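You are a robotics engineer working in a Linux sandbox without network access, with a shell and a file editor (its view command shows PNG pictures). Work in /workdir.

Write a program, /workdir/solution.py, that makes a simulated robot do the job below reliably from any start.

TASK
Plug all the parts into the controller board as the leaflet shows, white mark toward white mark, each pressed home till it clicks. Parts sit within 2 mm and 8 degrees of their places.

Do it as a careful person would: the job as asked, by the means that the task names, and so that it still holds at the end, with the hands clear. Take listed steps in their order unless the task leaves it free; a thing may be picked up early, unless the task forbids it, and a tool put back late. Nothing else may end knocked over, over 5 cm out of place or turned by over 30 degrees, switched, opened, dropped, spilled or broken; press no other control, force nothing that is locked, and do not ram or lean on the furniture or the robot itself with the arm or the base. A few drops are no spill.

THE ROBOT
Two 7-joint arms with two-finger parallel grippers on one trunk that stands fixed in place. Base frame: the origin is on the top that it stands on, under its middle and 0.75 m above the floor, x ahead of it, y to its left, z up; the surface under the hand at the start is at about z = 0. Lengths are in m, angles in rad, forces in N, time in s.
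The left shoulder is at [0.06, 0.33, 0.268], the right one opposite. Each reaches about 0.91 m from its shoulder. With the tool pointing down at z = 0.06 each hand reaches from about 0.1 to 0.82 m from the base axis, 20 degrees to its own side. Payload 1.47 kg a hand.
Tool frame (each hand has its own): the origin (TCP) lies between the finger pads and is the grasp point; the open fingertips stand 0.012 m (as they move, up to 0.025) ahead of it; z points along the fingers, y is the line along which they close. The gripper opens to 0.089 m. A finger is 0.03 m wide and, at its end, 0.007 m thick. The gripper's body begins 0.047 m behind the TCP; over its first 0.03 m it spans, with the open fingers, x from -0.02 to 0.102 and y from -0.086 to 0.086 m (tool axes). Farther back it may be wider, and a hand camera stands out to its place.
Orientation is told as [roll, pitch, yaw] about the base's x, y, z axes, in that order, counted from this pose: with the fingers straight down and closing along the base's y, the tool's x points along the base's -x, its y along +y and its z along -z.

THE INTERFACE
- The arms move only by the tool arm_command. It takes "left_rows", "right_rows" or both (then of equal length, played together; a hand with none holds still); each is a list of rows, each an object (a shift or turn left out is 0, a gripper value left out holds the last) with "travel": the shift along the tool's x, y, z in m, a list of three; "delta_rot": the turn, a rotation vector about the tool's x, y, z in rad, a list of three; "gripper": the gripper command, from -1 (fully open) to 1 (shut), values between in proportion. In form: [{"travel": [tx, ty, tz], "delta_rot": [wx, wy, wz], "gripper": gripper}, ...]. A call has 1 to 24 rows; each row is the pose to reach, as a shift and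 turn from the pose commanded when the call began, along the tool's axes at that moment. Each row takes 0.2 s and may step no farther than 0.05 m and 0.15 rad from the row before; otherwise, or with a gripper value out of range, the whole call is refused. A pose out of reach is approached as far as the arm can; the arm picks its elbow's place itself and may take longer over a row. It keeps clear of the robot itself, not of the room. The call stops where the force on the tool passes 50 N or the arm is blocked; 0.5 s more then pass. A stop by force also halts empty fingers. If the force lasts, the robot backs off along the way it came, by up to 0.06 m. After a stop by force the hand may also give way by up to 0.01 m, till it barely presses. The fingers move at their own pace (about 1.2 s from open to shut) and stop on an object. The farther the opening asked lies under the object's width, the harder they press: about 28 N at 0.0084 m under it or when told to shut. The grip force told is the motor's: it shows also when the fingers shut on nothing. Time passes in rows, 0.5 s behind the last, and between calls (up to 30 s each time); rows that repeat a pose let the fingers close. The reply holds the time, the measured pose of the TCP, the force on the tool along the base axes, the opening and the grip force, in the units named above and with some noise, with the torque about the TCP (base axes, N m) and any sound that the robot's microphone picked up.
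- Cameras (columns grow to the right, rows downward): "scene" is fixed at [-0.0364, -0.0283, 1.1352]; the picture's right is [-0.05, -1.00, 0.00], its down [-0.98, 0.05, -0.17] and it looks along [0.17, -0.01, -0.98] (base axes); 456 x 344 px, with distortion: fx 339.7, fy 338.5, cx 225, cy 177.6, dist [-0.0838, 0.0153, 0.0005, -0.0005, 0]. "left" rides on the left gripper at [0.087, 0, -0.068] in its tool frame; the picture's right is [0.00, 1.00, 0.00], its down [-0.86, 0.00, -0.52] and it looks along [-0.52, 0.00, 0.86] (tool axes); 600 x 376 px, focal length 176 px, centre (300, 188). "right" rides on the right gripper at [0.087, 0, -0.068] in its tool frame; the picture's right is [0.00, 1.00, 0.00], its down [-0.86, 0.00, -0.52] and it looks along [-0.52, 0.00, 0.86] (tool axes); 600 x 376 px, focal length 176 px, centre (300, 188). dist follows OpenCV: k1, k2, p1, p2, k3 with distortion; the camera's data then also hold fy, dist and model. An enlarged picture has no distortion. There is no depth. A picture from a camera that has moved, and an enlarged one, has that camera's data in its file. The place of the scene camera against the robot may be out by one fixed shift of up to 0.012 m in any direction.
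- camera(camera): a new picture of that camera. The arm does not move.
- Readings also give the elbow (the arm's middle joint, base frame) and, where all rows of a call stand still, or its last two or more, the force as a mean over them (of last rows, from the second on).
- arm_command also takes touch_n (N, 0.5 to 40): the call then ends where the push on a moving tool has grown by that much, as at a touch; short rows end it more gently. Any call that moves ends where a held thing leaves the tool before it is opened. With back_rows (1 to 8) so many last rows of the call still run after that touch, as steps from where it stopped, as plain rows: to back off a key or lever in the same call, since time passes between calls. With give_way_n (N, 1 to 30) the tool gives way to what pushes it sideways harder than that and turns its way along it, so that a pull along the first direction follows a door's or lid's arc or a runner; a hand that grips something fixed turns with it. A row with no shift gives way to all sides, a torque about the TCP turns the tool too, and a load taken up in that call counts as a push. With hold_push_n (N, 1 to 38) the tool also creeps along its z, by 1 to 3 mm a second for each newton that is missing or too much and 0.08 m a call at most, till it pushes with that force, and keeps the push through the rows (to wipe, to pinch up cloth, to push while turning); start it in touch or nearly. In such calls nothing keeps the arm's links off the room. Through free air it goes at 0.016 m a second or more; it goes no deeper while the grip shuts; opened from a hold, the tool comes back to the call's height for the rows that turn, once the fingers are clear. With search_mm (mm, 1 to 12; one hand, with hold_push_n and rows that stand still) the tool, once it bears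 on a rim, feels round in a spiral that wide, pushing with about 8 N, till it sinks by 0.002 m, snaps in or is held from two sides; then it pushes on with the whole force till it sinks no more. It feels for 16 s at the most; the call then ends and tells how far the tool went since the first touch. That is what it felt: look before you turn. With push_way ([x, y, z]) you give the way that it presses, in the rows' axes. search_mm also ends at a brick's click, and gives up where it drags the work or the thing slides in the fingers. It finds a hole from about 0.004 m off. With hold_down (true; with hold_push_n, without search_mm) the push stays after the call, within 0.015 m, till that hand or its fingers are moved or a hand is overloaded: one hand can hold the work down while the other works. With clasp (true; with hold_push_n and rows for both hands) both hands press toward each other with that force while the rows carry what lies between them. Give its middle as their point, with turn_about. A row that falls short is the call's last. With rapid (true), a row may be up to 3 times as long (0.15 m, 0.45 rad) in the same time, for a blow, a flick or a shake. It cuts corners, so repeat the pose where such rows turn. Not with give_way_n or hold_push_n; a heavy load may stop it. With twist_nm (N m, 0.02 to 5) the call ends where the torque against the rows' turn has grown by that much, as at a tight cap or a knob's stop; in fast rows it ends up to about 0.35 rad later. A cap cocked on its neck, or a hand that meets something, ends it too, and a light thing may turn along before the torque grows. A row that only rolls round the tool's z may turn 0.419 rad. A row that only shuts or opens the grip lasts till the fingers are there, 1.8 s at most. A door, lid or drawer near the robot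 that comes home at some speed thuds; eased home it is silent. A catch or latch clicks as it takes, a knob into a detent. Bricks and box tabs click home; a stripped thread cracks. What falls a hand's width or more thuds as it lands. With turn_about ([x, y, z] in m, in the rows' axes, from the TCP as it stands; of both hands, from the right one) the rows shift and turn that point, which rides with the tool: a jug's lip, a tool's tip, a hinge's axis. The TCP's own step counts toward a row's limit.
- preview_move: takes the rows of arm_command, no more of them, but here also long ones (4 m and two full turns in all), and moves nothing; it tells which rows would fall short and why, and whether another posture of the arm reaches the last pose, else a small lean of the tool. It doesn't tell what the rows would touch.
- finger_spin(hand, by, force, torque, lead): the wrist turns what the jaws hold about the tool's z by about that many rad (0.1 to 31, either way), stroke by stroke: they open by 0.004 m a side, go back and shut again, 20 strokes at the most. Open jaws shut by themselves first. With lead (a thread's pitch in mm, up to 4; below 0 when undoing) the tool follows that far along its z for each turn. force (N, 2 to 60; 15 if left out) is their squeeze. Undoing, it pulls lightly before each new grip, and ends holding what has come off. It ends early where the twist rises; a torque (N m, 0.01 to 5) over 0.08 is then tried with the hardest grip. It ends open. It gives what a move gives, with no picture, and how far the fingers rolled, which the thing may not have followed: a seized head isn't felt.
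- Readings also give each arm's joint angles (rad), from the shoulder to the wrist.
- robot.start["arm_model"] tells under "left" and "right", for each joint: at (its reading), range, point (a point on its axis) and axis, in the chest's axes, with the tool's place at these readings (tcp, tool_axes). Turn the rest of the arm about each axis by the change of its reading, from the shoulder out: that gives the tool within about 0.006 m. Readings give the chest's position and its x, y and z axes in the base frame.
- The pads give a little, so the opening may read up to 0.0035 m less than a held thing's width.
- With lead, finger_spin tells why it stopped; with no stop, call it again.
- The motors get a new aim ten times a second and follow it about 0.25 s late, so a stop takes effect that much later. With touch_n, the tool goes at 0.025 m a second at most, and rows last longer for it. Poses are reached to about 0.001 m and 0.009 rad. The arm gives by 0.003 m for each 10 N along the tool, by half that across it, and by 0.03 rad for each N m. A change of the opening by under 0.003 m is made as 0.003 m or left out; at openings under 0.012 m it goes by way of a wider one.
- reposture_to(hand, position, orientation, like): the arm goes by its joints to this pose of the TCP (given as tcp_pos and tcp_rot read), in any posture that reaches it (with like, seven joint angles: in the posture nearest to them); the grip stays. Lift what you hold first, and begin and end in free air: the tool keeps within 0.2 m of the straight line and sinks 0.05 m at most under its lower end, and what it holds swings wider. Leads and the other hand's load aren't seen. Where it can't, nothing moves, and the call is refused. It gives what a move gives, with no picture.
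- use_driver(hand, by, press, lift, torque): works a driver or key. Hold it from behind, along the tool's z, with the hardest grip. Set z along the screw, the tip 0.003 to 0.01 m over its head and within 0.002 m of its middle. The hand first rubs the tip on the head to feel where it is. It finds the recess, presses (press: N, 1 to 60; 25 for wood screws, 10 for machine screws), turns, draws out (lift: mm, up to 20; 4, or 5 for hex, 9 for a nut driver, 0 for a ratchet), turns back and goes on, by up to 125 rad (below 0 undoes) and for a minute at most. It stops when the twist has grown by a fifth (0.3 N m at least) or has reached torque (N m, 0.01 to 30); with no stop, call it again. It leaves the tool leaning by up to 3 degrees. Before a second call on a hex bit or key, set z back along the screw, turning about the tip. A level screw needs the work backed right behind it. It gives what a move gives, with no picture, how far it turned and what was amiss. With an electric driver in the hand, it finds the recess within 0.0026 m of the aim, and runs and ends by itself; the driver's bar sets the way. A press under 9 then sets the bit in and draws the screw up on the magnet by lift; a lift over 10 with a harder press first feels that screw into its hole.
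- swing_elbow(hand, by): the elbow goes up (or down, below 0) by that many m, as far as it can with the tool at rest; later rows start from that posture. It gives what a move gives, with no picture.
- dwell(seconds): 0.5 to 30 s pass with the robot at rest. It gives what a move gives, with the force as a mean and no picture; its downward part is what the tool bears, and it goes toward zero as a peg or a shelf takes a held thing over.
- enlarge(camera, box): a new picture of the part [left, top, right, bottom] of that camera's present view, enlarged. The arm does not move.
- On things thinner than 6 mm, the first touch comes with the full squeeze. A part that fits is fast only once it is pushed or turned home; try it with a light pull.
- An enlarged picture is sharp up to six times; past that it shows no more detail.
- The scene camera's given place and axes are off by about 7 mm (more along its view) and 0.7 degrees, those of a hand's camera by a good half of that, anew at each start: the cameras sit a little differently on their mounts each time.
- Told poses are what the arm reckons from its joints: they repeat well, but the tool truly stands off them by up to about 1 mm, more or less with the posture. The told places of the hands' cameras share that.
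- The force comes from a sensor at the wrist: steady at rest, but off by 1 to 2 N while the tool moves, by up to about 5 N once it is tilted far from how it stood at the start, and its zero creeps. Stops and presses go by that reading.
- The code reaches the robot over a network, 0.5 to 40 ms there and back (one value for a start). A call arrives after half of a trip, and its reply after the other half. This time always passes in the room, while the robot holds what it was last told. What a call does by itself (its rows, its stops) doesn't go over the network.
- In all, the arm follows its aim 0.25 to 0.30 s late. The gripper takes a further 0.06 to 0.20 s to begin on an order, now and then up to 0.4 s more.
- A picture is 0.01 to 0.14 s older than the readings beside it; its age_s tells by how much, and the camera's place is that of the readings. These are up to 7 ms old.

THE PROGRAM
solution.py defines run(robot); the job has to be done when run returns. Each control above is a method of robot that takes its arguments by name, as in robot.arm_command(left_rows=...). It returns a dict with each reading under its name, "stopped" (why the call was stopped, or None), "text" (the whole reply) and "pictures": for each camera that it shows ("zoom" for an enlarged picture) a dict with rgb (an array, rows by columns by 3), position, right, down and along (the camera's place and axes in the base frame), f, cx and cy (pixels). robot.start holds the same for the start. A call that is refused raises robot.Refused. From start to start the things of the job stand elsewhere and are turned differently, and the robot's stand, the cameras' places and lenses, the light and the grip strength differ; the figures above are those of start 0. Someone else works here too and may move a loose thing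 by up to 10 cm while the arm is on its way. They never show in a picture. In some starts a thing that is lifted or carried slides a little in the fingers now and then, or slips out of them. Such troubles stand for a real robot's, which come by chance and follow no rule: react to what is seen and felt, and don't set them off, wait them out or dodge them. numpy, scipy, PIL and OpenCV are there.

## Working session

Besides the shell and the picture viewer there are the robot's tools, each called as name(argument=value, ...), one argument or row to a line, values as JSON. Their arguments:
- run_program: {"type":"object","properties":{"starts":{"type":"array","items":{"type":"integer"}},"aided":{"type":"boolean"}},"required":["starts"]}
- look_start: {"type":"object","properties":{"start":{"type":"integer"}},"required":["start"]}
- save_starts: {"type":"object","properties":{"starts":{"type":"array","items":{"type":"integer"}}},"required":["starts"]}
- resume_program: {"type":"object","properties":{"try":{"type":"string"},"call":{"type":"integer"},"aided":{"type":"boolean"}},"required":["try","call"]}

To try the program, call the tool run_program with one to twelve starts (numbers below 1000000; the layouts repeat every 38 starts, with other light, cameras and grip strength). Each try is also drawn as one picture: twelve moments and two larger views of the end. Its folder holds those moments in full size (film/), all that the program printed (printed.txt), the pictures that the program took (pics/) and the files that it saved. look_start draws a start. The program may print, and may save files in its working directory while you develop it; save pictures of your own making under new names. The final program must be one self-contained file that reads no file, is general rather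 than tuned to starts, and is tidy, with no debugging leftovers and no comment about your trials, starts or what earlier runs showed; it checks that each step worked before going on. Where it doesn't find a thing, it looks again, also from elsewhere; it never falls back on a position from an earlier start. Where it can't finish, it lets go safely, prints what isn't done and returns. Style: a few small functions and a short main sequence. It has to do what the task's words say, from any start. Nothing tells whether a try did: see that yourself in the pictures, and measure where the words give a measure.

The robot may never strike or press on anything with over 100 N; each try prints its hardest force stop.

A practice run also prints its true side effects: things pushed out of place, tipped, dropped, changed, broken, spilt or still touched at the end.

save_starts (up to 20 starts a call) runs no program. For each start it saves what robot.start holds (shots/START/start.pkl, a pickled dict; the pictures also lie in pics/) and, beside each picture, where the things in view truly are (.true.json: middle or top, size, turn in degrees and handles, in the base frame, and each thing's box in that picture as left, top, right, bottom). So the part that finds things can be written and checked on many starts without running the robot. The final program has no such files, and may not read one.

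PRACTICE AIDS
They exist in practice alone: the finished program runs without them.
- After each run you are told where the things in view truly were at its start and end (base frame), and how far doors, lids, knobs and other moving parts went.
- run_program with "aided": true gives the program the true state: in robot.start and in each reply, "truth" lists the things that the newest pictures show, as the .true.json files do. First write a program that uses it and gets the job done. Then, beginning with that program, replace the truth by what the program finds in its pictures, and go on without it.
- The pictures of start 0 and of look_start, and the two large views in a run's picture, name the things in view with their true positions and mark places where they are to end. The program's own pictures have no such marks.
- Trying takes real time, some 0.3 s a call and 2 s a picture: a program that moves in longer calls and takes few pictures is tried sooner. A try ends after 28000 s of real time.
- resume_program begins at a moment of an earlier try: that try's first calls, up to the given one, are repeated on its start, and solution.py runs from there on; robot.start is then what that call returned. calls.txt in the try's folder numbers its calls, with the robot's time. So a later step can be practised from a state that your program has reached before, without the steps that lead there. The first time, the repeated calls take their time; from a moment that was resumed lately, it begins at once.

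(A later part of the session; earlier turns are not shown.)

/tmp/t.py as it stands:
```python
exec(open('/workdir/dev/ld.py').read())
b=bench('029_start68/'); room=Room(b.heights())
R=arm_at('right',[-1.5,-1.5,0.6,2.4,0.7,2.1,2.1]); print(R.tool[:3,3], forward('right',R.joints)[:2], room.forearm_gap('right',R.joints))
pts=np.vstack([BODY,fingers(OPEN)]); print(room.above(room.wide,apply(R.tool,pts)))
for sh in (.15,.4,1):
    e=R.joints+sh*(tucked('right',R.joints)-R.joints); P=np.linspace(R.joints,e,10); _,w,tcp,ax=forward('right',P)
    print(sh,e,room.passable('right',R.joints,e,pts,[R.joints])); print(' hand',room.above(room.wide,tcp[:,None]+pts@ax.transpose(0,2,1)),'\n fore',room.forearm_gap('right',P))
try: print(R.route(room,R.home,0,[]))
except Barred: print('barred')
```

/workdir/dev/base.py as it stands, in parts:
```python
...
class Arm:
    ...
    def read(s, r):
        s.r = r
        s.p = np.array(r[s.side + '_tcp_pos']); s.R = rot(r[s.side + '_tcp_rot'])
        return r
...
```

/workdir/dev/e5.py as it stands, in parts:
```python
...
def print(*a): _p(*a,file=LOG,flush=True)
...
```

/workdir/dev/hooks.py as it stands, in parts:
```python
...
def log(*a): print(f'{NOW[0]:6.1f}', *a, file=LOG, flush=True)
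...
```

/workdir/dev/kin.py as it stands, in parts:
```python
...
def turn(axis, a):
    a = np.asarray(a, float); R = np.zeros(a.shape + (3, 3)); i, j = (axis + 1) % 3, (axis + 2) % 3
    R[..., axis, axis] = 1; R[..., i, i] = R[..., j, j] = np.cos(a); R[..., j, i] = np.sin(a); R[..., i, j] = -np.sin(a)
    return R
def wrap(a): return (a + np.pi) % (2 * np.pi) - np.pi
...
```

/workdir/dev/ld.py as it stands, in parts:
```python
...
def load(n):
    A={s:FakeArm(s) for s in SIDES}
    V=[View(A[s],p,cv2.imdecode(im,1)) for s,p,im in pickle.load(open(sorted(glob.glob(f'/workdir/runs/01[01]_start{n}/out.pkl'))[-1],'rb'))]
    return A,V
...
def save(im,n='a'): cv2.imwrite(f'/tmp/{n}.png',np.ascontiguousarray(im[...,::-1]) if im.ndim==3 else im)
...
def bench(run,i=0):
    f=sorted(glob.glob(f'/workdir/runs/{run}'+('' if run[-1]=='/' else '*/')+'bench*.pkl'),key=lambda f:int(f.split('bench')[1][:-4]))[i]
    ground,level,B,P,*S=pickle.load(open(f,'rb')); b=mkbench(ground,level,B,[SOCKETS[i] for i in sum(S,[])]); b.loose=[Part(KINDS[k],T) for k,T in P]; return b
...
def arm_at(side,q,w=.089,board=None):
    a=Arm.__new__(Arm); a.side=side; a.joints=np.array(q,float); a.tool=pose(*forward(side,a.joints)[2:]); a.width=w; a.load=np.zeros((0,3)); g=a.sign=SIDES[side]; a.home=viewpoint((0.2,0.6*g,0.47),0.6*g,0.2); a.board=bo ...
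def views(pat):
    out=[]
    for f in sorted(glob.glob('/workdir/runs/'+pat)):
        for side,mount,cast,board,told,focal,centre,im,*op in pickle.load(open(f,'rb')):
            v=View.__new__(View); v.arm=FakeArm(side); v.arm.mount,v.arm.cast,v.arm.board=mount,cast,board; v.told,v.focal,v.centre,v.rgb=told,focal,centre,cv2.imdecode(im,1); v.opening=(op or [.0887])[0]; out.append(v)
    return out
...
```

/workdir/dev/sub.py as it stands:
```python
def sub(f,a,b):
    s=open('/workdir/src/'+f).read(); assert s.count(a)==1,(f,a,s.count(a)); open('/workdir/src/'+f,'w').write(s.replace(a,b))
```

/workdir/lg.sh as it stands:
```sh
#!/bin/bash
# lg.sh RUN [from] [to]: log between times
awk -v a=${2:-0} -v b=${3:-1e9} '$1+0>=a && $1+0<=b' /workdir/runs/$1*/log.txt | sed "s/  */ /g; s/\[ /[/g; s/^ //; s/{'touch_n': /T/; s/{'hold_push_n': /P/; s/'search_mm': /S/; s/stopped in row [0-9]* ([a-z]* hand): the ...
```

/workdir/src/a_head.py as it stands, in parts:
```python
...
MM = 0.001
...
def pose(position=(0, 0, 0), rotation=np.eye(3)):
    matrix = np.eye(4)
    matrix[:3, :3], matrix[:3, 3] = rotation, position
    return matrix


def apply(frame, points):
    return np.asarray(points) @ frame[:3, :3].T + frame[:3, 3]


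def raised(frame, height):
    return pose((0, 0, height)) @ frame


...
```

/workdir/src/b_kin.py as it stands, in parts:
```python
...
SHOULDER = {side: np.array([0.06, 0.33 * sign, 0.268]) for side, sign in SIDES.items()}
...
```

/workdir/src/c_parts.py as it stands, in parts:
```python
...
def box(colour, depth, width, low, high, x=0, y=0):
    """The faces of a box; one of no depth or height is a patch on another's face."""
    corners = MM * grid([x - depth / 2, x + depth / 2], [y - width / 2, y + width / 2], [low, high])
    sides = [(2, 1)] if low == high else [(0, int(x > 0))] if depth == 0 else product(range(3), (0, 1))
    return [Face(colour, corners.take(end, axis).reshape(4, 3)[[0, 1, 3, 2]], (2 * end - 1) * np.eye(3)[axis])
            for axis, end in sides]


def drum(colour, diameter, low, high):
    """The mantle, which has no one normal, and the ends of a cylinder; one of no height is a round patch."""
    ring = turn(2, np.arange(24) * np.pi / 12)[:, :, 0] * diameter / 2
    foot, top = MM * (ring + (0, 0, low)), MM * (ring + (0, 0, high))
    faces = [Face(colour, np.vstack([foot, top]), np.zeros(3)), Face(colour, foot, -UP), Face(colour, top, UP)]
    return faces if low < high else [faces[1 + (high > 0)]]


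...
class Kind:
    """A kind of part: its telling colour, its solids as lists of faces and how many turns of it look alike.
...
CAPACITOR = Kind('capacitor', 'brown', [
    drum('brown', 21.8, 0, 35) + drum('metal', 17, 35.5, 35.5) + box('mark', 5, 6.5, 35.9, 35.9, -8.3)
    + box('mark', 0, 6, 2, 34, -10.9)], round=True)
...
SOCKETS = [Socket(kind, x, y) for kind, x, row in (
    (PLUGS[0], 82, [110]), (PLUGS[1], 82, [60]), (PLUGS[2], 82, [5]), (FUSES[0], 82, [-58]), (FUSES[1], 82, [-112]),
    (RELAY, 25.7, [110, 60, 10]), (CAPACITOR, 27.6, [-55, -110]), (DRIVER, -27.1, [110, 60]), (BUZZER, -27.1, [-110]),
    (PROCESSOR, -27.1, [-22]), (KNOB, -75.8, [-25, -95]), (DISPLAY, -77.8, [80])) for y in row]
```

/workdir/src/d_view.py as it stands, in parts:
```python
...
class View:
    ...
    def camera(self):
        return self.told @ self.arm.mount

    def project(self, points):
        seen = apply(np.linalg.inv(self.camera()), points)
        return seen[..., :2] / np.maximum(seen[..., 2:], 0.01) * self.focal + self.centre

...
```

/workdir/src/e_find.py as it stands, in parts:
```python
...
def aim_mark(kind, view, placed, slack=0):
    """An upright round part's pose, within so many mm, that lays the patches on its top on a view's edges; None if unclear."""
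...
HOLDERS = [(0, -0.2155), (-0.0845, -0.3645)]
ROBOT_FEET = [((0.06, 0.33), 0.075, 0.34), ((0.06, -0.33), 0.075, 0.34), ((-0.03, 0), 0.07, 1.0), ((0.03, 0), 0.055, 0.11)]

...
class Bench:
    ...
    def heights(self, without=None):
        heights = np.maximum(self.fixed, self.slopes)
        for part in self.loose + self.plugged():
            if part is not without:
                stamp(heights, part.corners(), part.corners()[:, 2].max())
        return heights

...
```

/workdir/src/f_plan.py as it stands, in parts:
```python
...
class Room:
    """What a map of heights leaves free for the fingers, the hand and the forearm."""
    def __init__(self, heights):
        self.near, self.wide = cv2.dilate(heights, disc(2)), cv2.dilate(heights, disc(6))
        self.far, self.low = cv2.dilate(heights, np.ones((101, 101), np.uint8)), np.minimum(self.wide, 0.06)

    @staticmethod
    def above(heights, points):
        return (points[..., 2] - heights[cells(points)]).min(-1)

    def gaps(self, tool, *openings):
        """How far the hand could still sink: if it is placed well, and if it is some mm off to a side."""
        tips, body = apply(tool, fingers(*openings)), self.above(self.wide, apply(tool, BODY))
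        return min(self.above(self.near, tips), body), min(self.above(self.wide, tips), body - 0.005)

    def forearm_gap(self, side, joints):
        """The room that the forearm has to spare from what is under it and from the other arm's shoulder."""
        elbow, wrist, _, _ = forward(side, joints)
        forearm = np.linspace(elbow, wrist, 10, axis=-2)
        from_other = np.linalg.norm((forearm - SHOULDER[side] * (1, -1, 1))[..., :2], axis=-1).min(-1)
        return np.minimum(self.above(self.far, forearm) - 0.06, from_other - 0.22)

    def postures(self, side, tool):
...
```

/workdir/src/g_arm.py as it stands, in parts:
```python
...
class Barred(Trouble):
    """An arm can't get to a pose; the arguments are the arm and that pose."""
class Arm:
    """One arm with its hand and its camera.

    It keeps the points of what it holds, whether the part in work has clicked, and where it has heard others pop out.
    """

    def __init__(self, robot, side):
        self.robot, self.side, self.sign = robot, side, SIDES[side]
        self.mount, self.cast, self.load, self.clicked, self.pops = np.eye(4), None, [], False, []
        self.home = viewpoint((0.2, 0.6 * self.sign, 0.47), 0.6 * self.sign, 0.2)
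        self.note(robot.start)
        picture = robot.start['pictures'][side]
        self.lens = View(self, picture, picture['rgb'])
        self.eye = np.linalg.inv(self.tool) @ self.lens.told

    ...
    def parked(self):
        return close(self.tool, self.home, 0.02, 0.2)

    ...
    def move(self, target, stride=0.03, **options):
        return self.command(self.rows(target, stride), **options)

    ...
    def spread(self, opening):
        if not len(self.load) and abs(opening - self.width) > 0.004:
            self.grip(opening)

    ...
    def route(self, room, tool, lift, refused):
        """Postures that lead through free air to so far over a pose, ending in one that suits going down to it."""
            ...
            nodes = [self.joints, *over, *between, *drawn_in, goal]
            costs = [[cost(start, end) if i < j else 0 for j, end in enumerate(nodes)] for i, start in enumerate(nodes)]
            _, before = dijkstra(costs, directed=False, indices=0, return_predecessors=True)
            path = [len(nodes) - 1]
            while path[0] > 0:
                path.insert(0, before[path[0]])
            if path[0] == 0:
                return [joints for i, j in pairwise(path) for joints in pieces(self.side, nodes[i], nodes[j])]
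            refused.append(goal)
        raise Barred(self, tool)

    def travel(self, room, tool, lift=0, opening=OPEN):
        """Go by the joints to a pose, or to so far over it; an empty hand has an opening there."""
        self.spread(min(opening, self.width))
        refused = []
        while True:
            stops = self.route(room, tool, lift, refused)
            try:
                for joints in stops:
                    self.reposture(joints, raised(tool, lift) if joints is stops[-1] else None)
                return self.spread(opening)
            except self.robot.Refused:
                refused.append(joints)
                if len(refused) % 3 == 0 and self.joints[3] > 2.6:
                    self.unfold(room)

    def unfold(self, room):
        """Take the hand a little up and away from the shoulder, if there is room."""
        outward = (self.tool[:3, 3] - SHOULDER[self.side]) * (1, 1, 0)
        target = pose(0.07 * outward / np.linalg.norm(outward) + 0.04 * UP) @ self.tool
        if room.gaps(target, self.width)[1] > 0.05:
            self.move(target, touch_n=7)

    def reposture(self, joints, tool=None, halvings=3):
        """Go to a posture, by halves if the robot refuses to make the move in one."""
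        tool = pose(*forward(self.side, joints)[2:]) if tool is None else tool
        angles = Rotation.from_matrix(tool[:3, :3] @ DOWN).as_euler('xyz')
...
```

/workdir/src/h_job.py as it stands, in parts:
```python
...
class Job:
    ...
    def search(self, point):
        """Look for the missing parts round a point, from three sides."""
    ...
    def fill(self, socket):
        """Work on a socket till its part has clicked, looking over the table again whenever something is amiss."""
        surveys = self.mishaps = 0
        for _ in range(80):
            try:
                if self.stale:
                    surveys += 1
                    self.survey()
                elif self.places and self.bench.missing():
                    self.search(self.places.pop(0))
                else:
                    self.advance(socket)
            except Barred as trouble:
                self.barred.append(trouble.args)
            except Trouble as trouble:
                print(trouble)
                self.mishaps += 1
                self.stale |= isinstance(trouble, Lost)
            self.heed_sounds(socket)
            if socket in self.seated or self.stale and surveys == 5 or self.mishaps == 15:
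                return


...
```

```bash
cd /workdir && W=330 ./lg.sh 027_start57 1105 1142 | grep -E "rep|PLAN|#545" | head -8; W=200 ./lg.sh 027_start57 0 1141 | grep -E "FILLED|!!|PLAN|INSERT" | tail -42; grep -l "head pan" runs/02*/log.txt
```

```text
1114.4 #518 rep l [329.4 -282.6 158. ] F [-0.8 -0.4 0.1] w 29.9 [1.1 0.7 0.1 1.4 -0.1 1. -1.6] head pan, tilt: [-0.215, 1.105] | stops so far: 1, the hardest at 50 N
1115.9 #519 rep l [338.2 -191.8 139.4] F [-0.8 -0.3 0.1] w 29.9 [1.5 0.4 -0.3 1.9 -0.8 0.8 -1.3] head pan, tilt: [-0.215, 1.105] | stops so far: 1, the hardest at 50 N
1141.5 #545 l [335.4 -191.4 109.2] F [-0.6 -0.2 0. ] w 39.4 left hand out of reach, approached as far as the arm can: row 3 (row 3: the arm would meet the other arm; short by 0.017 m and 0.0 rad) | head pan, tilt: [-0.215, 1.105] | stops so far: 1, the hardest at 50 N
1141.5 PLAN 1.9s relay right c 9.8 w 28.0 ([419.7 33.1 39.6] tilt 30 yaw -3) -> spot ([303. 194.5 40.2] tilt -60 yaw -63)
1141.5 PLAN 1.9s relay right c 9.8 w 28.0 ([419.7 33.1 39.6] tilt 30 yaw -3) -> spot ([303. 194.5 40.2] tilt -60 yaw -63)
1141.5 PLAN 1.9s relay right c 9.8 w 28.0 ([419.7 33.1 39.6] tilt 30 yaw -3) -> spot ([303. 194.5 40.2] tilt -60 yaw -63)
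1141.5 PLAN 1.9s relay right c 9.8 w 28.0 ([419.7 33.1 39.6] tilt 30 yaw -3) -> spot ([303. 194.5 40.2] tilt -60 yaw -63)
1141.5 PLAN 1.9s relay right c 9.8 w 28.0 ([419.7 33.1 39.6] tilt 30 yaw -3) -> spot ([303. 194.5 40.2] tilt -60 yaw -63)
345.6 PLAN 0.3s 3-way plug right c 1.5 w 23.6 ([274. 171.2 36.7] tilt 0 yaw -11) -> SEAT ([354.9 -19.9 52.7] tilt -0 yaw 0)
359.6 PLAN 7.1s 3-way plug right c 11.8 w 23.6 ([260.4 173.9 32.1] tilt -0 yaw -11) -> spot ([272. 172.2 32.1] tilt -0 yaw 49)
383.6 PLAN 3.2s 3-way plug left c 9.6 w 23.6 ([259.7 158.3 36.3] tilt 30 yaw 49) -> spot ([342.5 267.6 32.4] tilt -60 yaw 19)
402.9 PLAN 3.0s 3-way plug left c 8.2 w 23.6 ([259.7 158.8 36.3] tilt 30 yaw 49) -> spot ([342.4 267.8 32.4] tilt -60 yaw 19)
426.7 PLAN 0.3s 3-way plug right c 2.0 w 15.0 ([322. 254.3 36.7] tilt -0 yaw 109) -> SEAT ([360.9 -25.8 52.7] tilt 0 yaw 90)
442.6 PLAN 0.3s 3-way plug right c 0.1 w 15.0 ([321.1 253.7 36.7] tilt -0 yaw 109) -> SEAT ([360.9 -25.8 52.7] tilt -0 yaw 90)
457.0 !! advance Trouble a part has slipped out of the fingers
472.7 PLAN 11.7s 3-way plug left c 14.9 w 15.0 ([349.9 -11.8 56.3] tilt 37 yaw 89) -> spot ([480. 396.5 30. ] tilt -53 yaw 59)
509.4 PLAN 13.5s 3-way plug left c 23.0 w 23.6 ([325.7 5.3 49.9] tilt -56 yaw 174) -> spot ([297.3 277.7 37.5] tilt 30 yaw -156)
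530.2 PLAN 12.9s 3-way plug left c 26.8 w 15.0 ([350.6 -10.2 48.2] tilt -62 yaw -96) -> spot ([487.9 378. 30.9] tilt 29 yaw 174)
549.4 PLAN 13.4s 3-way plug left c 24.7 w 22.3 ([328.9 -5.5 56.9] tilt 21 yaw -2) -> spot ([330.5 286.9 37.8] tilt -60 yaw 90)
572.6 PLAN 10.0s 3-way plug left c 18.7 w 12.0 ([355.6 8. 69.1] tilt 8 yaw -94) -> spot ([488. 405.6 32.2] tilt -54 yaw 55)
592.3 PLAN 15.4s 3-way plug left c 24.6 w 15.0 ([351.9 3.2 52.6] tilt 24 yaw -95) -> spot ([480.1 372.4 30.1] tilt -16 yaw -38)
629.7 PLAN 7.0s 3-way plug left c 11.4 w 15.0 ([477.1 374.5 27.2] tilt 0 yaw -38) -> spot ([475.5 387.1 27.2] tilt 0 yaw 52)
641.5 PLAN 2.7s 3-way plug left c 12.0 w 15.0 ([464. 386.1 30.2] tilt 15 yaw -39) -> spot ([484.9 377.6 28.7] tilt -59 yaw -9)
661.7 PLAN 0.3s 3-way plug left c 0.6 w 23.6 ([469. 374.1 31.7] tilt 0 yaw 81) -> SEAT ([355.1 -20.4 52.6] tilt 0 yaw 0)
671.9 PLAN 0.3s 3-way plug left c -1.2 w 23.6 ([474. 385.7 31.6] tilt -0 yaw 84) -> SEAT ([367.1 -20.4 52.6] tilt -0 yaw 0)
702.9 INSERT True click [1.8 -0.6 -0.5]
705.7 FILLED 3-way plug True
705.7 PLAN 2.2s 4-way plug right c 11.6 w 31.2 ([378.3 -409.1 34.4] tilt -53 yaw -135) -> spot ([306. -403. 36.3] tilt 38 yaw 105)
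732.9 PLAN 2.7s 4-way plug right c 10.5 w 31.2 ([379.4 -410.4 35.4] tilt -51 yaw -133) -> spot ([322.5 -373. 36.5] tilt 38 yaw -163)
744.1 PLAN 14.8s 4-way plug right c 16.3 w 31.2 ([381.8 -405.3 35. ] tilt -44 yaw -135) -> spot ([317.5 -384.6 38.5] tilt 29 yaw 165)
779.7 PLAN 0.3s 4-way plug right c 3.6 w 31.2 ([302.3 -380.6 37.3] tilt -20 yaw -15) -> SEAT ([363.5 -74.7 53.3] tilt -20 yaw 0)
786.6 PLAN 0.3s 4-way plug right c 1.9 w 31.2 ([306.8 -382.5 37.4] tilt -20 yaw -14) -> SEAT ([363.5 -74.7 53.4] tilt -20 yaw 0)
828.3 INSERT True silent [-0.9 -0.2 2.5]
848.0 FILLED 4-way plug True
848.0 PLAN 4.9s yellow fuse right c 15.1 w 29.5 ([440.5 -134.6 27.9] tilt 3 yaw 5) -> spot ([277.5 164.6 33.3] tilt 0 yaw -115)
867.7 PLAN 9.7s yellow fuse left c 17.0 w 27.5 ([433.5 -138.2 32.4] tilt 26 yaw 6) -> spot ([331.6 263.5 37.9] tilt 30 yaw -114)
891.4 PLAN 19.0s yellow fuse left c 14.7 w 27.5 ([432.9 -137.4 32.6] tilt 26 yaw 7) -> spot ([471.5 383.5 32.9] tilt 30 yaw -113)
930.9 PLAN 0.4s yellow fuse left c 6.9 w 27.5 ([466.6 371.8 27.6] tilt -57 yaw -113) -> SEAT ([338.6 -138.2 46.6] tilt 30 yaw 0)
939.6 PLAN 0.4s yellow fuse left c 5.3 w 27.5 ([465.3 371.4 27.6] tilt -57 yaw -115) -> SEAT ([338.6 -138.2 46.6] tilt 30 yaw 0)
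982.0 INSERT True silent [0.4 -0.2 2.1]
995.4 FILLED yellow fuse True
995.4 PLAN 0.2s red fuse right c 12.2 w 27.5 ([173.1 -464.7 32.6] tilt -57 yaw -4) -> SEAT ([338.8 -192. 46.6] tilt 30 yaw 0)
1008.9 PLAN 0.2s red fuse right c 10.4 w 27.5 ([173.4 -464.3 32.6] tilt -57 yaw -4) -> SEAT ([338.8 -192. 46.6] tilt 30 yaw 0)
1041.4 !! insert Barred ([338.2 -192.3 47.5] tilt 32 yaw -0)
1058.2 !! advance Barred ([338.2 -192.3 47.5] tilt 32 yaw -0)
1058.2 PLAN 4.7s red fuse right c 18.7 w 27.5 ([169.2 -464. 35. ] tilt -42 yaw -4) -> spot ([313.4 -385.1 35.4] tilt -45 yaw 56)
1067.6 PLAN 4.8s red fuse right c 18.7 w 27.5 ([169.6 -464.3 35. ] tilt -42 yaw -5) -> spot ([313.4 -385.1 35.4] tilt -45 yaw 55)
1088.9 PLAN 0.4s red fuse left c 8.5 w 29.5 ([322.4 -372.1 34.8] tilt -49 yaw 55) -> SEAT ([336.6 -192.4 59.6] tilt 38 yaw 0)
1103.5 PLAN 0.4s red fuse left c 6.5 w 29.5 ([320.9 -372.6 34.8] tilt -49 yaw 56) -> SEAT ([336.6 -192.4 59.6] tilt 38 yaw 0)
1137.5 INSERT True click [-1.3 -0. -4.8]
runs/027_start57/log.txt
```

```bash
cd /workdir && python - <<'E'
exec(open('dev/sub.py').read())
sub('f_plan.py','''        self.far, self.low = cv2.dilate(heights, np.ones((101, 101), np.uint8)), np.minimum(self.wide, 0.06)
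''','''        without_robot = np.where(heights < 0.3, heights, 0)
        self.far, self.low = cv2.dilate(without_robot, np.ones((101, 101), np.uint8)), np.minimum(self.wide, 0.06)
''')
sub('f_plan.py','''        """The room that the forearm has to spare from what is under it and from the other arm's shoulder."""
''','''        """The room that the forearm has to spare from what is under it, from the other arm's shoulder and from the trunk."""
''')
sub('f_plan.py','''        from_other = np.linalg.norm((forearm - SHOULDER[side] * (1, -1, 1))[..., :2], axis=-1).min(-1)
        return np.minimum(self.above(self.far, forearm) - 0.06, from_other - 0.22)
''','''        beside = [np.linalg.norm(forearm[..., :2] - middle, axis=-1).min(-1) - radius
                  for middle, radius in ((SHOULDER[side][:2] * (1, -1), 0.22), (TRUNK, 0.14))]
        return np.min([self.above(self.far, forearm) - 0.06, *beside], axis=0)
''')
sub('e_find.py','''ROBOT_FEET = [((0.06, 0.33), 0.075, 0.34), ((0.06, -0.33), 0.075, 0.34), ((-0.03, 0), 0.07, 1.0),''','''TRUNK = (-0.03, 0)
ROBOT_FEET = [((0.06, 0.33), 0.075, 0.34), ((0.06, -0.33), 0.075, 0.34), (TRUNK, 0.07, 1.0),''')
sub('g_arm.py','''            refused.append(goal)
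        raise Barred(self, tool)
''','''            refused.append(goal)
        return []
''')
sub('g_arm.py','''        while True:
            stops = self.route(room, tool, lift, refused)
            try:
                for joints in stops:
                    self.reposture(joints, raised(tool, lift) if joints is stops[-1] else None)
                return self.spread(opening)
''','''        while stops := self.route(room, tool, lift, refused):
            try:
                for joints in stops:
                    self.reposture(joints, raised(tool, lift) if joints is stops[-1] else None)
                self.balks = 0
                return self.spread(opening)
''')
sub('g_arm.py','''                    self.unfold(room)

''','''                    self.unfold(room)
        self.balks += 1
        if self.balks % 3 == 0 and not (len(self.load) or self.parked()):
            self.withdraw()
        raise Barred(self, tool)

    def withdraw(self):
        """Feel the way up and then to the free air ahead of the shoulder, from a place that no route leads out of."""
        self.move(raised(self.tool, max(0.3 - self.tool[2, 3], 0)), touch_n=7)
        self.move(pose((0.38, 0.3 * self.sign, 0.35), self.tool[:3, :3]), touch_n=7)

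''')
sub('g_arm.py','''    It keeps the points of what it holds, whether the part in work has clicked, and where it has heard others pop out.
''','''    It keeps the points of what it holds, whether the part in work has clicked, where it has heard others pop out,
    and how often in a row it has found no route.
''')
sub('g_arm.py','''        self.mount, self.cast, self.load, self.clicked, self.pops = np.eye(4), None, [], False, []
''','''        self.mount, self.cast = np.eye(4), None
        self.load, self.clicked, self.pops, self.balks = [], False, [], 0
''')
sub('h_job.py','''                self.barred.append(trouble.args)
''','''                arm, tool = trouble.args
                self.barred.append((arm, tool))
                self.mishaps += tool is arm.home
''')
E
timeout 100 python /tmp/t.py | tail -8
cat > /tmp/t3.py <<'E'
exec(open('/workdir/dev/ld.py').read())
import re
# from every logged posture (with noise), is there a route home?
rng=np.random.default_rng(0); bad=n=0
for r in sys.argv[1:]:
    b=bench(r+'/'); b.loose=[]; b.seated=list(SOCKETS); room=Room(b.heights()); neg=0
    L=re.findall(r'rep (\w) \[(.*?)\] F \[.*?\] w (\S+) +\[(.*?)\]',open(f'/workdir/runs/{r}/log.txt').read())
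    for s,p,w,q in L:
        side={'l':'left','r':'right'}[s]; q=np.array(q.split(),float)
        neg+=room.forearm_gap(side,q)<0
        if room.forearm_gap(side,q)>.02 and rng.random()>.08: continue
        a=arm_at(side,q,float(w)/1e3); n+=1
        if not a.route(room,a.home,0,[]): bad+=1; print(r,s,p,q,a.tool[:3,3]*1e3,room.forearm_gap(side,q),room.gaps(a.tool,a.width),flush=True)
    print(r,len(L),'neg',neg,flush=True)
print(n,bad)
E
timeout 500 python /tmp/t3.py 029_start33 029_start38 029_start40 029_start41 029_start45 027_start57 > /tmp/o1 & timeout 500 python /tmp/t3.py 029_start59 029_start68 029_start80 029_start88 029_start95 > /tmp/o2; wait; cat /tmp/o1 /tmp/o2
```

```text
 fore [-0.03 -0.04 -0.05 -0.06 -0.06 -0.07 -0.07 -0.07 -0.07 -0.07]
0.4 [-0.73 -0.98  0.36  2.16  0.42  1.98  2.1 ] False
 hand [0.28 0.29 0.3  0.32 0.32 0.33 0.34 0.35 0.36 0.36] 
 fore [-0.03 -0.05 -0.07 -0.07 -0.06 -0.05 -0.03 -0.    0.02  0.04]
1 [ 0.43 -0.2   0.    1.8   0.    1.8   2.1 ] False
 hand [0.28 0.31 0.33 0.35 0.37 0.38 0.38 0.37 0.35 0.33] 
 fore [-0.03 -0.07 -0.05  0.01  0.06  0.11  0.15  0.18  0.2   0.2 ]
[array([-1.67, -1.43,  0.51,  2.19,  0.65,  2.24,  2.  ]), array([-1.59, -1.13,  0.47,  1.87,  0.55,  2.27,  2.15]), array([-0.84, -0.19, -0.1 ,  1.76, -0.08,  1.76,  2.8 ])]
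029_start33 181 neg 3
029_start38 172 neg 6
029_start40 141 neg 3
029_start41 151 neg 0
029_start45 148 neg 3
027_start57 113 neg 2
113 0
029_start59 256 neg 3
029_start68 15 neg 2
029_start80 137 neg 1
029_start88 218 neg 2
029_start95 190 neg 2
81 0
```

```bash
cd /workdir && cat > dev/t_held2.py <<'E'
exec(open('/workdir/dev/ld.py').read())
import re
def yaw(T): return np.degrees(np.arctan2(T[1,0],T[0,0])) if T is not None else np.nan
C=[];D=[]
for f in sorted(glob.glob('/workdir/runs/0[23][79012]*/log.txt')):
    r=f.split('/')[-2]
    if r<'027': continue
    for l in open(f):
        if m:=re.search(r'TWIST v(\d+).*capacitor.*yaw (\S+) tilt',l):
            v=views(f'{r}/v{int(m[1]):03}_held.pkl')[0]; T=pickle.load(open(f'/workdir/runs/{r}/h{int(m[1]):03}.pkl','rb'))[1]
            c=apply(np.linalg.inv(T),v.camera()[:3,3]); C.append((round(np.degrees(np.arctan2(-c[1],-c[0]))),r,v,T,float(m[2])+90))
        if m:=re.search(r'INSPECT v(\d+).*True capacitor \[(.*?)\] tilt 0 dir (\S+) up z m (\d+).*TRUE smoo.*yaw (\S+) tilt 0',l):
            if int(m[4])>0:
                v=views(f'{r}/v{int(m[1]):03}_part.pkl')[0]; p=np.array(m[2].split(),float)*MM
                D.append((v,pose(p-CAPACITOR.middle,turn(2,np.radians(float(m[3])))),float(m[5])+90))
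C.sort(key=lambda c:c[:2]); print([c[0] for c in C],len(D))
def mk(zd,zm,d=17,ml=5,mw=6.5,mx=-8.3): return Kind('capacitor','brown',[drum('brown',21.8,0,35)+drum('metal',d,zd,zd)+box('mark',ml,mw,zm,zm,mx)+box('mark',0,6,2,34,-10.9)],round=True)
if __name__=='__main__':
  ims=[cv2.resize(cv2.getRectSubPix(v.rgb,(200,170),tuple(map(float,v.project(apply(T,(0,0,.035)))))),None,fx=1.1,fy=1.1) for _,_,v,T,_ in C]; save(np.vstack([np.hstack(ims[i:i+6]) for i in (0,6,12)]))
  for a in [(35.5,35.9),(35.5,36.1),(35.5,36.3),(35.5,36.5)]:
    k=mk(*a); e=np.array([yaw(aim_mark(k,v,T,4))-t for _,_,v,T,t in C]); d=np.degrees(wrap(np.radians([yaw(aim_mark(k,v,T))-t for v,T,t in D])))
    print(a,e.round(1),'rms %.2f'%np.sqrt(np.nanmean(e**2)),'| table mean %.2f rms %.2f max %.1f'%(np.nanmean(d),np.sqrt(np.nanmean(d**2)),np.nanmax(abs(d))),np.isnan(d).sum(),flush=True)
E
timeout 500 python dev/t_held2.py
```

```text
[-93, -92, -92, -92, -90, -89, -89, -89, -62, -61, -60, -60, -57, -57, -34, -28, 2, 29] 46
(35.5, 35.9) [ 0.4 -3.5 -3.2 -3.1 -2.8 -3.6 -3.3 -3.6 -2.2 -2.8 -0.2 -1.4 -2.1 -2.5 -0.1 -0.7  0.6  1.4] rms 2.42 | table mean -0.36 rms 0.69 max 1.6 1
(35.5, 36.1) [-4.4 -5.4 -5.2 -5.3 -4.1 -5.5 -4.9 -5.  -3.4 -3.7 -1.6 -2.9 -3.2 -3.6 -0.8 -1.   0.4  2.5] rms 3.84 | table mean -0.77 rms 1.23 max 2.1 0
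(35.5, 36.3) [-6.7 -7.3 -6.7 -7.6 -5.7 -6.9 -7.  -6.9 -4.5 -5.3 -2.8  nan -4.3 -4.5 -1.2 -1.7  0.7  3.5] rms 5.36 | table mean -1.18 rms 1.81 max 2.8 0
(35.5, 36.5) [-8.4 -9.  -8.4 -9.3 -7.  -8.5 -9.2 -8.7 -5.8 -6.7 -4.   nan -5.8 -5.7 -1.7 -1.8  0.6  4.4] rms 6.75 | table mean -1.61 rms 2.40 max 3.8 0
```

View /tmp/a.png

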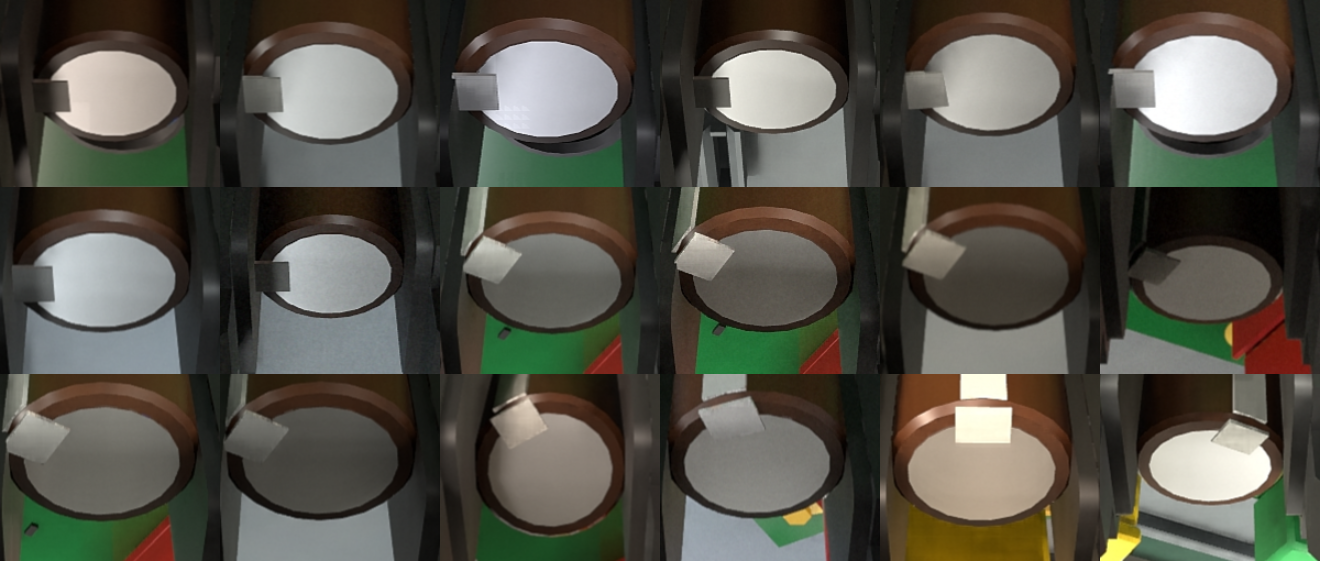

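```bash
cd /workdir && sed -i 's/for a in \[(35.5,35.9).*/for a in [(35.5,35.5),(35.5,35.6),(35.5,35.7),(35.5,35.6,17,5,6.8),(35.5,35.6,17.4,5,6.8)]:/' dev/t_held2.py && timeout 500 python dev/t_held2.py
```

```text
[-93, -92, -92, -92, -90, -89, -89, -89, -62, -61, -60, -60, -57, -57, -34, -28, 2, 29] 46
(35.5, 35.5) [ 0.8 -0.7 -0.2  0.9  0.4 -0.4  0.5  0.3  0.5 -0.1 -2.3  nan  0.5  0.4  0.7  0.4  0.3 -0.4] rms 0.75 | table mean 0.50 rms 0.83 max 2.0 1
(35.5, 35.6) [ 0.2 -1.5 -0.6  0.  -0.3 -1.3 -0.5 -0.7 -0.4 -0.7 -3.3  0.7 -0.3 -0.6  0.4  0.2  0.4 -0.3] rms 1.01 | table mean 0.31 rms 0.59 max 1.3 1
(35.5, 35.7) [ 0.  -2.  -1.5 -1.2 -1.1 -1.8 -1.4 -1.4 -1.  -1.3 -4.1  0.3 -0.7 -1.5  0.2 -0.1  0.5  0.1] rms 1.47 | table mean 0.05 rms 0.49 max 1.2 1
(35.5, 35.6, 17, 5, 6.8) [ 0.3 -1.4 -0.8 -0.1 -0.5 -1.2 -0.9 -0.9 -0.7 -1.  -3.4  0.6 -0.3 -0.5 -0.1  2.1  3.  -0.3] rms 1.36 | table mean 0.23 rms 0.64 max 1.7 1
(35.5, 35.6, 17.4, 5, 6.8) [ 3.6 -1.8 -3.9 -0.8  0.1 -1.7 -0.9 -3.5 -0.5  0.5 -1.8 -0.2 -3.8 -4.5 -0.6  3.5  2.6  0.7] rms 2.43 | table mean 0.07 rms 0.54 max 1.1 0
```

```bash
cd /workdir && W=170 ./lg.sh 029_start59 0 2000 | grep -v REFUSED | grep -E "SEEK|FOUND|FILLED|!! (adv|sur|sea)|PLAN|TAKE|INSERT" | cut -c1-150 | head -120
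```

```text
66.6 SEEK survey 54s 17 board [330.7 119.3 17. ] missing []
66.6 PLAN 3.1s 2-way plug left c 7.4 w 16.0 ([470. 567.4 31.3] tilt 30 yaw -139) -> spot ([397.9 492.5 32.4] tilt -60 yaw 71)
110.3 PLAN 3.2s 2-way plug left c 5.3 w 16.0 ([470.2 569. 31.3] tilt 30 yaw -144) -> spot ([399.7 491.8 32.4] tilt -60 yaw 66)
110.3 TAKE 2-way plug
123.0 !! advance Trouble the 2-way plug was not gripped
123.0 PLAN 3.2s 2-way plug left c 5.3 w 16.0 ([470.2 569. 31.3] tilt 30 yaw -144) -> spot ([399.7 491.8 32.4] tilt -60 yaw 66)
130.2 !! advance Trouble the 2-way plug is not where it seemed to be
163.9 SEEK survey 64s 17 board [330.4 119.2 17. ] missing []
163.9 PLAN 21.8s 2-way plug left c 14.0 w 16.0 ([491. 639.6 31.1] tilt 37 yaw -158) -> spot ([405.2 458. 36.3] tilt -37 yaw -38)
213.9 PLAN 24.1s 2-way plug left c 13.3 w 16.0 ([488.9 639.6 31.1] tilt -37 yaw 18) -> spot ([408.4 475.9 36.3] tilt 37 yaw -162)
242.6 PLAN 3.4s 2-way plug left c 11.9 w 16.0 ([489.5 640.6 31.1] tilt -37 yaw 19) -> spot ([408.3 476.4 36.3] tilt 37 yaw -161)
242.6 TAKE 2-way plug
266.1 PLAN 0.3s 2-way plug left c 0.8 w 15.0 ([393.9 458.6 36.7] tilt -0 yaw 109) -> SEAT ([412.5 217.2 52.7] tilt 0 yaw 90)
278.4 PLAN 0.3s 2-way plug left c 0.5 w 15.0 ([392.6 471.2 36.7] tilt -0 yaw -67) -> SEAT ([412.5 229.2 52.7] tilt -0 yaw -90)
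282.3 PLAN 0.3s 2-way plug left c -1.0 w 15.0 ([392.7 471.4 36.7] tilt -0 yaw -74) -> SEAT ([412.5 229.2 52.7] tilt -0 yaw -90)
282.3 TAKE 2-way plug
315.8 INSERT True click [0.2 0.1 -0.5]
318.6 FILLED 2-way plug True
318.6 PLAN 16.3s 3-way plug left c 18.8 w 23.6 ([262.3 467.1 35.1] tilt 15 yaw -146) -> spot ([391.9 467.1 35.1] tilt 15 yaw 124)
340.9 PLAN 15.8s 3-way plug left c 16.9 w 23.6 ([262.5 468.1 35.1] tilt 15 yaw -147) -> spot ([391.9 467.1 35.1] tilt 15 yaw 123)
340.9 TAKE 3-way plug
373.6 PLAN 4.4s 3-way plug left c 12.9 w 23.6 ([383.1 480.7 32.5] tilt -60 yaw 123) -> spot ([405.7 470.7 35.8] tilt 14 yaw -177)
384.6 PLAN 3.4s 3-way plug left c 11.4 w 23.6 ([382.7 481.1 32.5] tilt -60 yaw 123) -> spot ([405.7 470.9 35.8] tilt 14 yaw -177)
384.6 TAKE 3-way plug
406.9 PLAN 0.3s 3-way plug left c 0.7 w 15.0 ([389.9 470. 36.7] tilt 0 yaw -87) -> SEAT ([411.2 181.3 52.7] tilt -0 yaw -90)
412.7 PLAN 0.3s 3-way plug left c -0.9 w 15.0 ([392.8 470.5 36.7] tilt -0 yaw -90) -> SEAT ([411.2 181.3 52.7] tilt -0 yaw -90)
412.7 TAKE 3-way plug
444.9 INSERT True click [0.3 -0.3 -0.3]
447.5 FILLED 3-way plug True
447.5 PLAN 20.0s 4-way plug left c 18.3 w 31.2 ([439.8 -137.9 35.2] tilt 0 yaw 16) -> spot ([389.2 472.9 35.2] tilt -0 yaw 106)
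476.7 PLAN 18.9s 4-way plug left c 16.7 w 31.2 ([440.2 -136.5 35.2] tilt 0 yaw 14) -> spot ([389.3 472.9 35.2] tilt -0 yaw 104)
476.7 TAKE 4-way plug
514.5 PLAN 3.9s 4-way plug left c 12.6 w 31.2 ([387.1 482.1 32.4] tilt -60 yaw 104) -> spot ([401.3 480.8 35.5] tilt 14 yaw -136)
523.1 PLAN 3.4s 4-way plug left c 11.1 w 31.2 ([388.4 483.9 32.4] tilt -60 yaw 103) -> spot ([401.4 480.7 35.5] tilt 14 yaw -137)
523.1 TAKE 4-way plug
546.2 PLAN 0.3s 4-way plug left c 0.7 w 15.0 ([389.9 470. 36.7] tilt 0 yaw -47) -> SEAT ([410.9 126.3 52.7] tilt -0 yaw -90)
552.3 PLAN 0.3s 4-way plug left c -0.9 w 15.0 ([392. 473.1 36.7] tilt -0 yaw -46) -> SEAT ([410.9 126.3 52.7] tilt -0 yaw -90)
552.3 TAKE 4-way plug
579.7 INSERT True click [0.5 0.4 -0.3]
582.3 FILLED 4-way plug True
582.3 PLAN 2.7s yellow fuse None
582.3 !! advance Lost no yellow fuse is in sight and in reach
623.5 SEEK survey 46s 14 board [330.9 119.1 17. ] missing []
623.5 PLAN 10.5s yellow fuse right c 18.4 w 27.5 ([484.2 -13.3 31.3] tilt -30 yaw 168) -> spot ([482.5 -362.3 34.2] tilt -30 yaw -42)
661.3 PLAN 6.7s yellow fuse right c 14.0 w 27.5 ([484.2 -12.3 31.5] tilt -33 yaw 167) -> spot ([480.7 -357. 32.3] tilt -30 yaw 77)
661.3 TAKE yellow fuse
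688.0 PLAN 0.4s yellow fuse right c 6.4 w 27.5 ([478. -368.6 27.6] tilt -57 yaw -103) -> SEAT ([390.2 61.1 46.6] tilt 30 yaw 0)
698.4 PLAN 0.4s yellow fuse right c 4.6 w 27.5 ([477.2 -370. 27.6] tilt -57 yaw -104) -> SEAT ([390.2 61.1 46.6] tilt 30 yaw 0)
698.4 TAKE yellow fuse
736.4 INSERT True silent [0.4 0.3 1.6]
750.3 FILLED yellow fuse True
750.3 PLAN 16.0s red fuse left c 16.1 w 29.5 ([157.4 -171.4 27.4] tilt 3 yaw 179) -> spot ([251.2 -164.3 34.2] tilt 0 yaw 119)
790.5 PLAN 15.8s red fuse left c 15.6 w 29.5 ([156. -169.2 26.8] tilt 1 yaw 180) -> spot ([251.1 -164.4 32.8] tilt 0 yaw 120)
815.3 PLAN 14.5s red fuse left c 13.6 w 29.5 ([155.4 -168.4 26.8] tilt -1 yaw 179) -> spot ([381.2 485.7 33.1] tilt -0 yaw 119)
815.3 TAKE red fuse
851.5 PLAN 0.6s red fuse left c 6.5 w 27.5 ([385.7 477.7 32.6] tilt -57 yaw 119) -> SEAT ([389.6 7.3 46.6] tilt 30 yaw 0)
857.5 PLAN 0.5s red fuse left c 4.9 w 27.5 ([386.9 477.8 32.6] tilt -57 yaw 118) -> SEAT ([389.6 7.3 46.6] tilt 30 yaw 0)
857.5 TAKE red fuse
892.6 INSERT True click [-0.9 -0.8 -0.3]
895.4 FILLED red fuse True
895.4 PLAN 12.8s relay left c 15.4 w 33.5 ([482.2 -176.5 35.7] tilt -0 yaw -9) -> spot ([390.5 473. 41.3] tilt -0 yaw -99)
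913.4 PLAN 7.6s relay left c 13.9 w 33.5 ([486. -177.4 35.1] tilt -0 yaw -7) -> spot ([390. 470. 40.1] tilt -0 yaw -97)
913.4 TAKE relay
941.5 PLAN 8.5s relay left c 16.1 w 33.5 ([273.8 332.7 35.8] tilt 30 yaw -134) -> spot ([283.2 340.9 35.8] tilt 30 yaw -164)
954.6 PLAN 12.5s relay left c 15.8 w 33.5 ([277.1 340.6 35.8] tilt 30 yaw -133) -> spot ([157.4 598.9 30.8] tilt 30 yaw -73)
954.6 TAKE relay
986.4 PLAN 30.3s relay left c 17.4 w 28.0 ([480. 338.3 38.5] tilt 15 yaw 5) -> spot ([298.9 353. 43.6] tilt -59 yaw 35)
1023.4 PLAN 25.2s relay left c 15.9 w 28.0 ([479.1 339.7 38.5] tilt 15 yaw 4) -> spot ([299.1 352.8 43.6] tilt -59 yaw 34)
1023.4 TAKE relay
1067.4 PLAN 0.3s relay left c 3.4 w 28.0 ([282. 341.4 37.5] tilt 20 yaw -146) -> SEAT ([356.4 229.3 53.5] tilt 20 yaw 90)
1075.1 PLAN 0.4s relay left c 1.5 w 28.0 ([286.8 346.1 37.6] tilt 20 yaw -146) -> SEAT ([356.4 229.2 53.6] tilt 20 yaw 90)
1075.1 TAKE relay
1112.6 INSERT True silent [-0.5 -0.1 1.9]
1128.8 FILLED relay True
1128.8 PLAN 3.7s relay left c 9.8 w 28.0 ([378.1 471.5 35.9] tilt 37 yaw -7) -> spot ([392.5 489.8 33.8] tilt -53 yaw 83)
1140.6 PLAN 8.1s relay left c 13.8 w 28.0 ([390.7 468.9 31.9] tilt 0 yaw 174) -> spot ([393. 469.7 31.9] tilt 0 yaw 174)
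1155.2 PLAN 3.3s relay left c 8.2 w 28.0 ([377.6 470.4 35.9] tilt 37 yaw -6) -> spot ([392.2 489.8 33.8] tilt -53 yaw 84)
1164.1 PLAN 3.4s relay left c 12.6 w 28.0 ([368.3 470.5 32.7] tilt -60 yaw 174) -> spot ([405.2 476.8 40.3] tilt 30 yaw -156)
1180.0 PLAN 3.0s relay left c 10.1 w 28.0 ([377.7 470.6 35.9] tilt 37 yaw -7) -> spot ([392.3 489.8 33.8] tilt -53 yaw 83)
1195.9 PLAN 7.4s relay left c 11.4 w 33.5 ([386.8 468.8 31.6] tilt -0 yaw -96) -> spot ([390. 470. 31.6] tilt -0 yaw -96)
1209.3 PLAN 7.3s relay left c 10.2 w 33.5 ([388.6 469.6 31.6] tilt -0 yaw -98) -> spot ([390. 470. 31.6] tilt 0 yaw -98)
1209.3 TAKE relay
1235.1 PLAN 18.2s relay left c 14.4 w 28.0 ([139.3 583.9 27.5] tilt -60 yaw -163) -> spot ([276. 396.2 43.3] tilt 30 yaw 167)
1262.6 PLAN 18.5s relay left c 19.8 w 28.0 ([156.8 587.4 30. ] tilt 15 yaw 16) -> spot ([176.6 594.7 27.6] tilt -59 yaw 16)
1289.8 PLAN 18.5s relay left c 17.0 w 28.0 ([155.3 586.6 30. ] tilt 15 yaw 16) -> spot ([176.6 594.9 27.6] tilt -59 yaw 16)
1289.8 TAKE relay
1328.1 PLAN 0.3s relay left c 2.8 w 28.0 ([156.6 589. 32.5] tilt 20 yaw -164) -> SEAT ([355. 184.8 53.5] tilt 20 yaw 90)
1336.5 PLAN 0.3s relay left c 1.3 w 28.0 ([166.5 592. 32.6] tilt 20 yaw -164) -> SEAT ([355. 178.7 53.6] tilt 20 yaw 90)
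1336.5 TAKE relay
1374.7 INSERT True silent [0.1 0.2 1.3]
1390.6 FILLED relay True
1390.6 PLAN 3.5s relay left c 9.7 w 28.0 ([378.1 471.6 35.9] tilt 37 yaw -8) -> spot ([392.6 489.8 33.8] tilt -53 yaw 82)
1403.7 PLAN 7.0s relay left c 13.7 w 33.5 ([387.9 469.1 31.6] tilt -0 yaw -97) -> spot ([390. 470. 31.6] tilt 0 yaw -97)
1418.0 PLAN 7.4s relay left c 10.0 w 33.5 ([389.1 470. 31.6] tilt -0 yaw -99) -> spot ([390. 470. 31.6] tilt -0 yaw -99)
1418.0 TAKE relay
1442.0 PLAN 2.9s relay left c 8.4 w 28.0 ([378.1 471.8 35.9] tilt 37 yaw -9) -> spot ([393. 489.7 33.8] tilt -53 yaw 81)
1450.3 PLAN 6.7s relay left c 11.4 w 33.5 ([388.3 469.3 31.6] tilt -0 yaw -98) -> spot ([390. 470. 31.6] tilt -0 yaw -98)
1461.6 PLAN 3.2s relay left c 8.1 w 28.0 ([377.8 472.5 35.9] tilt 37 yaw -10) -> spot ([393.3 489.7 33.8] tilt -53 yaw 80)
1470.0 PLAN 7.3s relay left c 11.5 w 33.5 ([387.8 469.4 31.6] tilt -0 yaw -98) -> spot ([390. 470. 31.6] tilt -0 yaw -98)
1483.1 PLAN 3.1s relay left c 8.1 w 28.0 ([377.7 472.5 35.9] tilt 37 yaw -10) -> spot ([393.3 489.7 33.8] tilt -53 yaw 80)
1492.5 PLAN 6.9s relay left c 11.5 w 33.5 ([388.2 469.5 31.6] tilt -0 yaw -97) -> spot ([390. 470. 31.6] tilt -0 yaw -97)
1505.3 PLAN 3.2s relay left c 8.1 w 28.0 ([377.7 472.5 35.9] tilt 37 yaw -9) -> spot ([393.3 489.7 33.8] tilt -53 yaw 81)
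1514.7 PLAN 7.4s relay left c 11.5 w 33.5 ([388. 469.6 31.6] tilt -0 yaw -98) -> spot ([390. 470. 31.6] tilt 0 yaw -98)
1528.3 PLAN 3.4s relay left c 8.1 w 28.0 ([377.9 472.5 35.9] tilt 37 yaw -10) -> spot ([393.3 489.7 33.8] tilt -53 yaw 80)
1538.4 PLAN 8.5s relay left c 11.5 w 33.5 ([387.9 469.7 31.6] tilt -0 yaw -97) -> spot ([390. 470. 31.6] tilt 0 yaw -97)
1553.7 PLAN 3.1s relay left c 8.2 w 28.0 ([377.9 472.5 35.9] tilt 37 yaw -9) -> spot ([393.2 489.7 33.8] tilt -53 yaw 81)
1563.1 PLAN 10.0s relay left c 11.5 w 33.5 ([388.2 469.5 31.6] tilt -0 yaw -98) -> spot ([390. 470. 31.6] tilt -0 yaw -98)
1580.0 PLAN 4.7s relay left c 8.2 w 28.0 ([377.7 472.7 35.9] tilt 37 yaw -9) -> spot ([393.2 489.7 33.8] tilt -53 yaw 81)
1593.0 PLAN 9.6s relay left c 11.5 w 33.5 ([388.3 469.6 31.6] tilt -0 yaw -98) -> spot ([390. 470. 31.6] tilt 0 yaw -98)
1610.6 PLAN 4.0s relay left c 8.1 w 28.0 ([377.7 472.5 35.9] tilt 37 yaw -10) -> spot ([393.3 489.7 33.8] tilt -53 yaw 80)
1621.6 PLAN 9.7s relay left c 11.5 w 33.5 ([388. 469.7 31.6] tilt -0 yaw -97) -> spot ([390. 470. 31.6] tilt 0 yaw -97)
1638.2 PLAN 3.9s relay left c 8.1 w 28.0 ([378. 472.4 35.9] tilt 37 yaw -10) -> spot ([393.3 489.7 33.8] tilt -53 yaw 80)
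1648.5 PLAN 7.5s relay left c 11.5 w 33.5 ([388.3 469.6 31.6] tilt -0 yaw -97) -> spot ([390. 470. 31.6] tilt -0 yaw -97)
1662.3 PLAN 3.2s relay left c 8.1 w 28.0 ([377.7 472.5 35.9] tilt 37 yaw -10) -> spot ([393.3 489.7 33.8] tilt -53 yaw 80)
1671.9 PLAN 8.3s relay left c 11.5 w 33.5 ([387.7 469.6 31.6] tilt -0 yaw -97) -> spot ([390. 470. 31.6] tilt 0 yaw -97)
1686.8 PLAN 3.2s relay left c 8.2 w 28.0 ([377.7 472.3 35.9] tilt 37 yaw -9) -> spot ([393.2 489.7 33.8] tilt -53 yaw 81)
1696.1 PLAN 8.5s relay left c 11.4 w 33.5 ([388.1 469.6 31.6] tilt -0 yaw -97) -> spot ([390. 470. 31.6] tilt -0 yaw -97)
1712.4 PLAN 3.3s relay left c 8.1 w 28.0 ([377.7 472.5 35.9] tilt 37 yaw -10) -> spot ([393.3 489.7 33.8] tilt -53 yaw 80)
1722.3 PLAN 7.4s relay left c 11.4 w 33.5 ([388.2 469.5 31.6] tilt -0 yaw -98) -> spot ([390. 470. 31.6] tilt -0 yaw -98)
1736.1 PLAN 3.1s relay left c 8.2 w 28.0 ([377.9 472.6 35.9] tilt 37 yaw -9) -> spot ([393.2 489.7 33.8] tilt -53 yaw 81)
```

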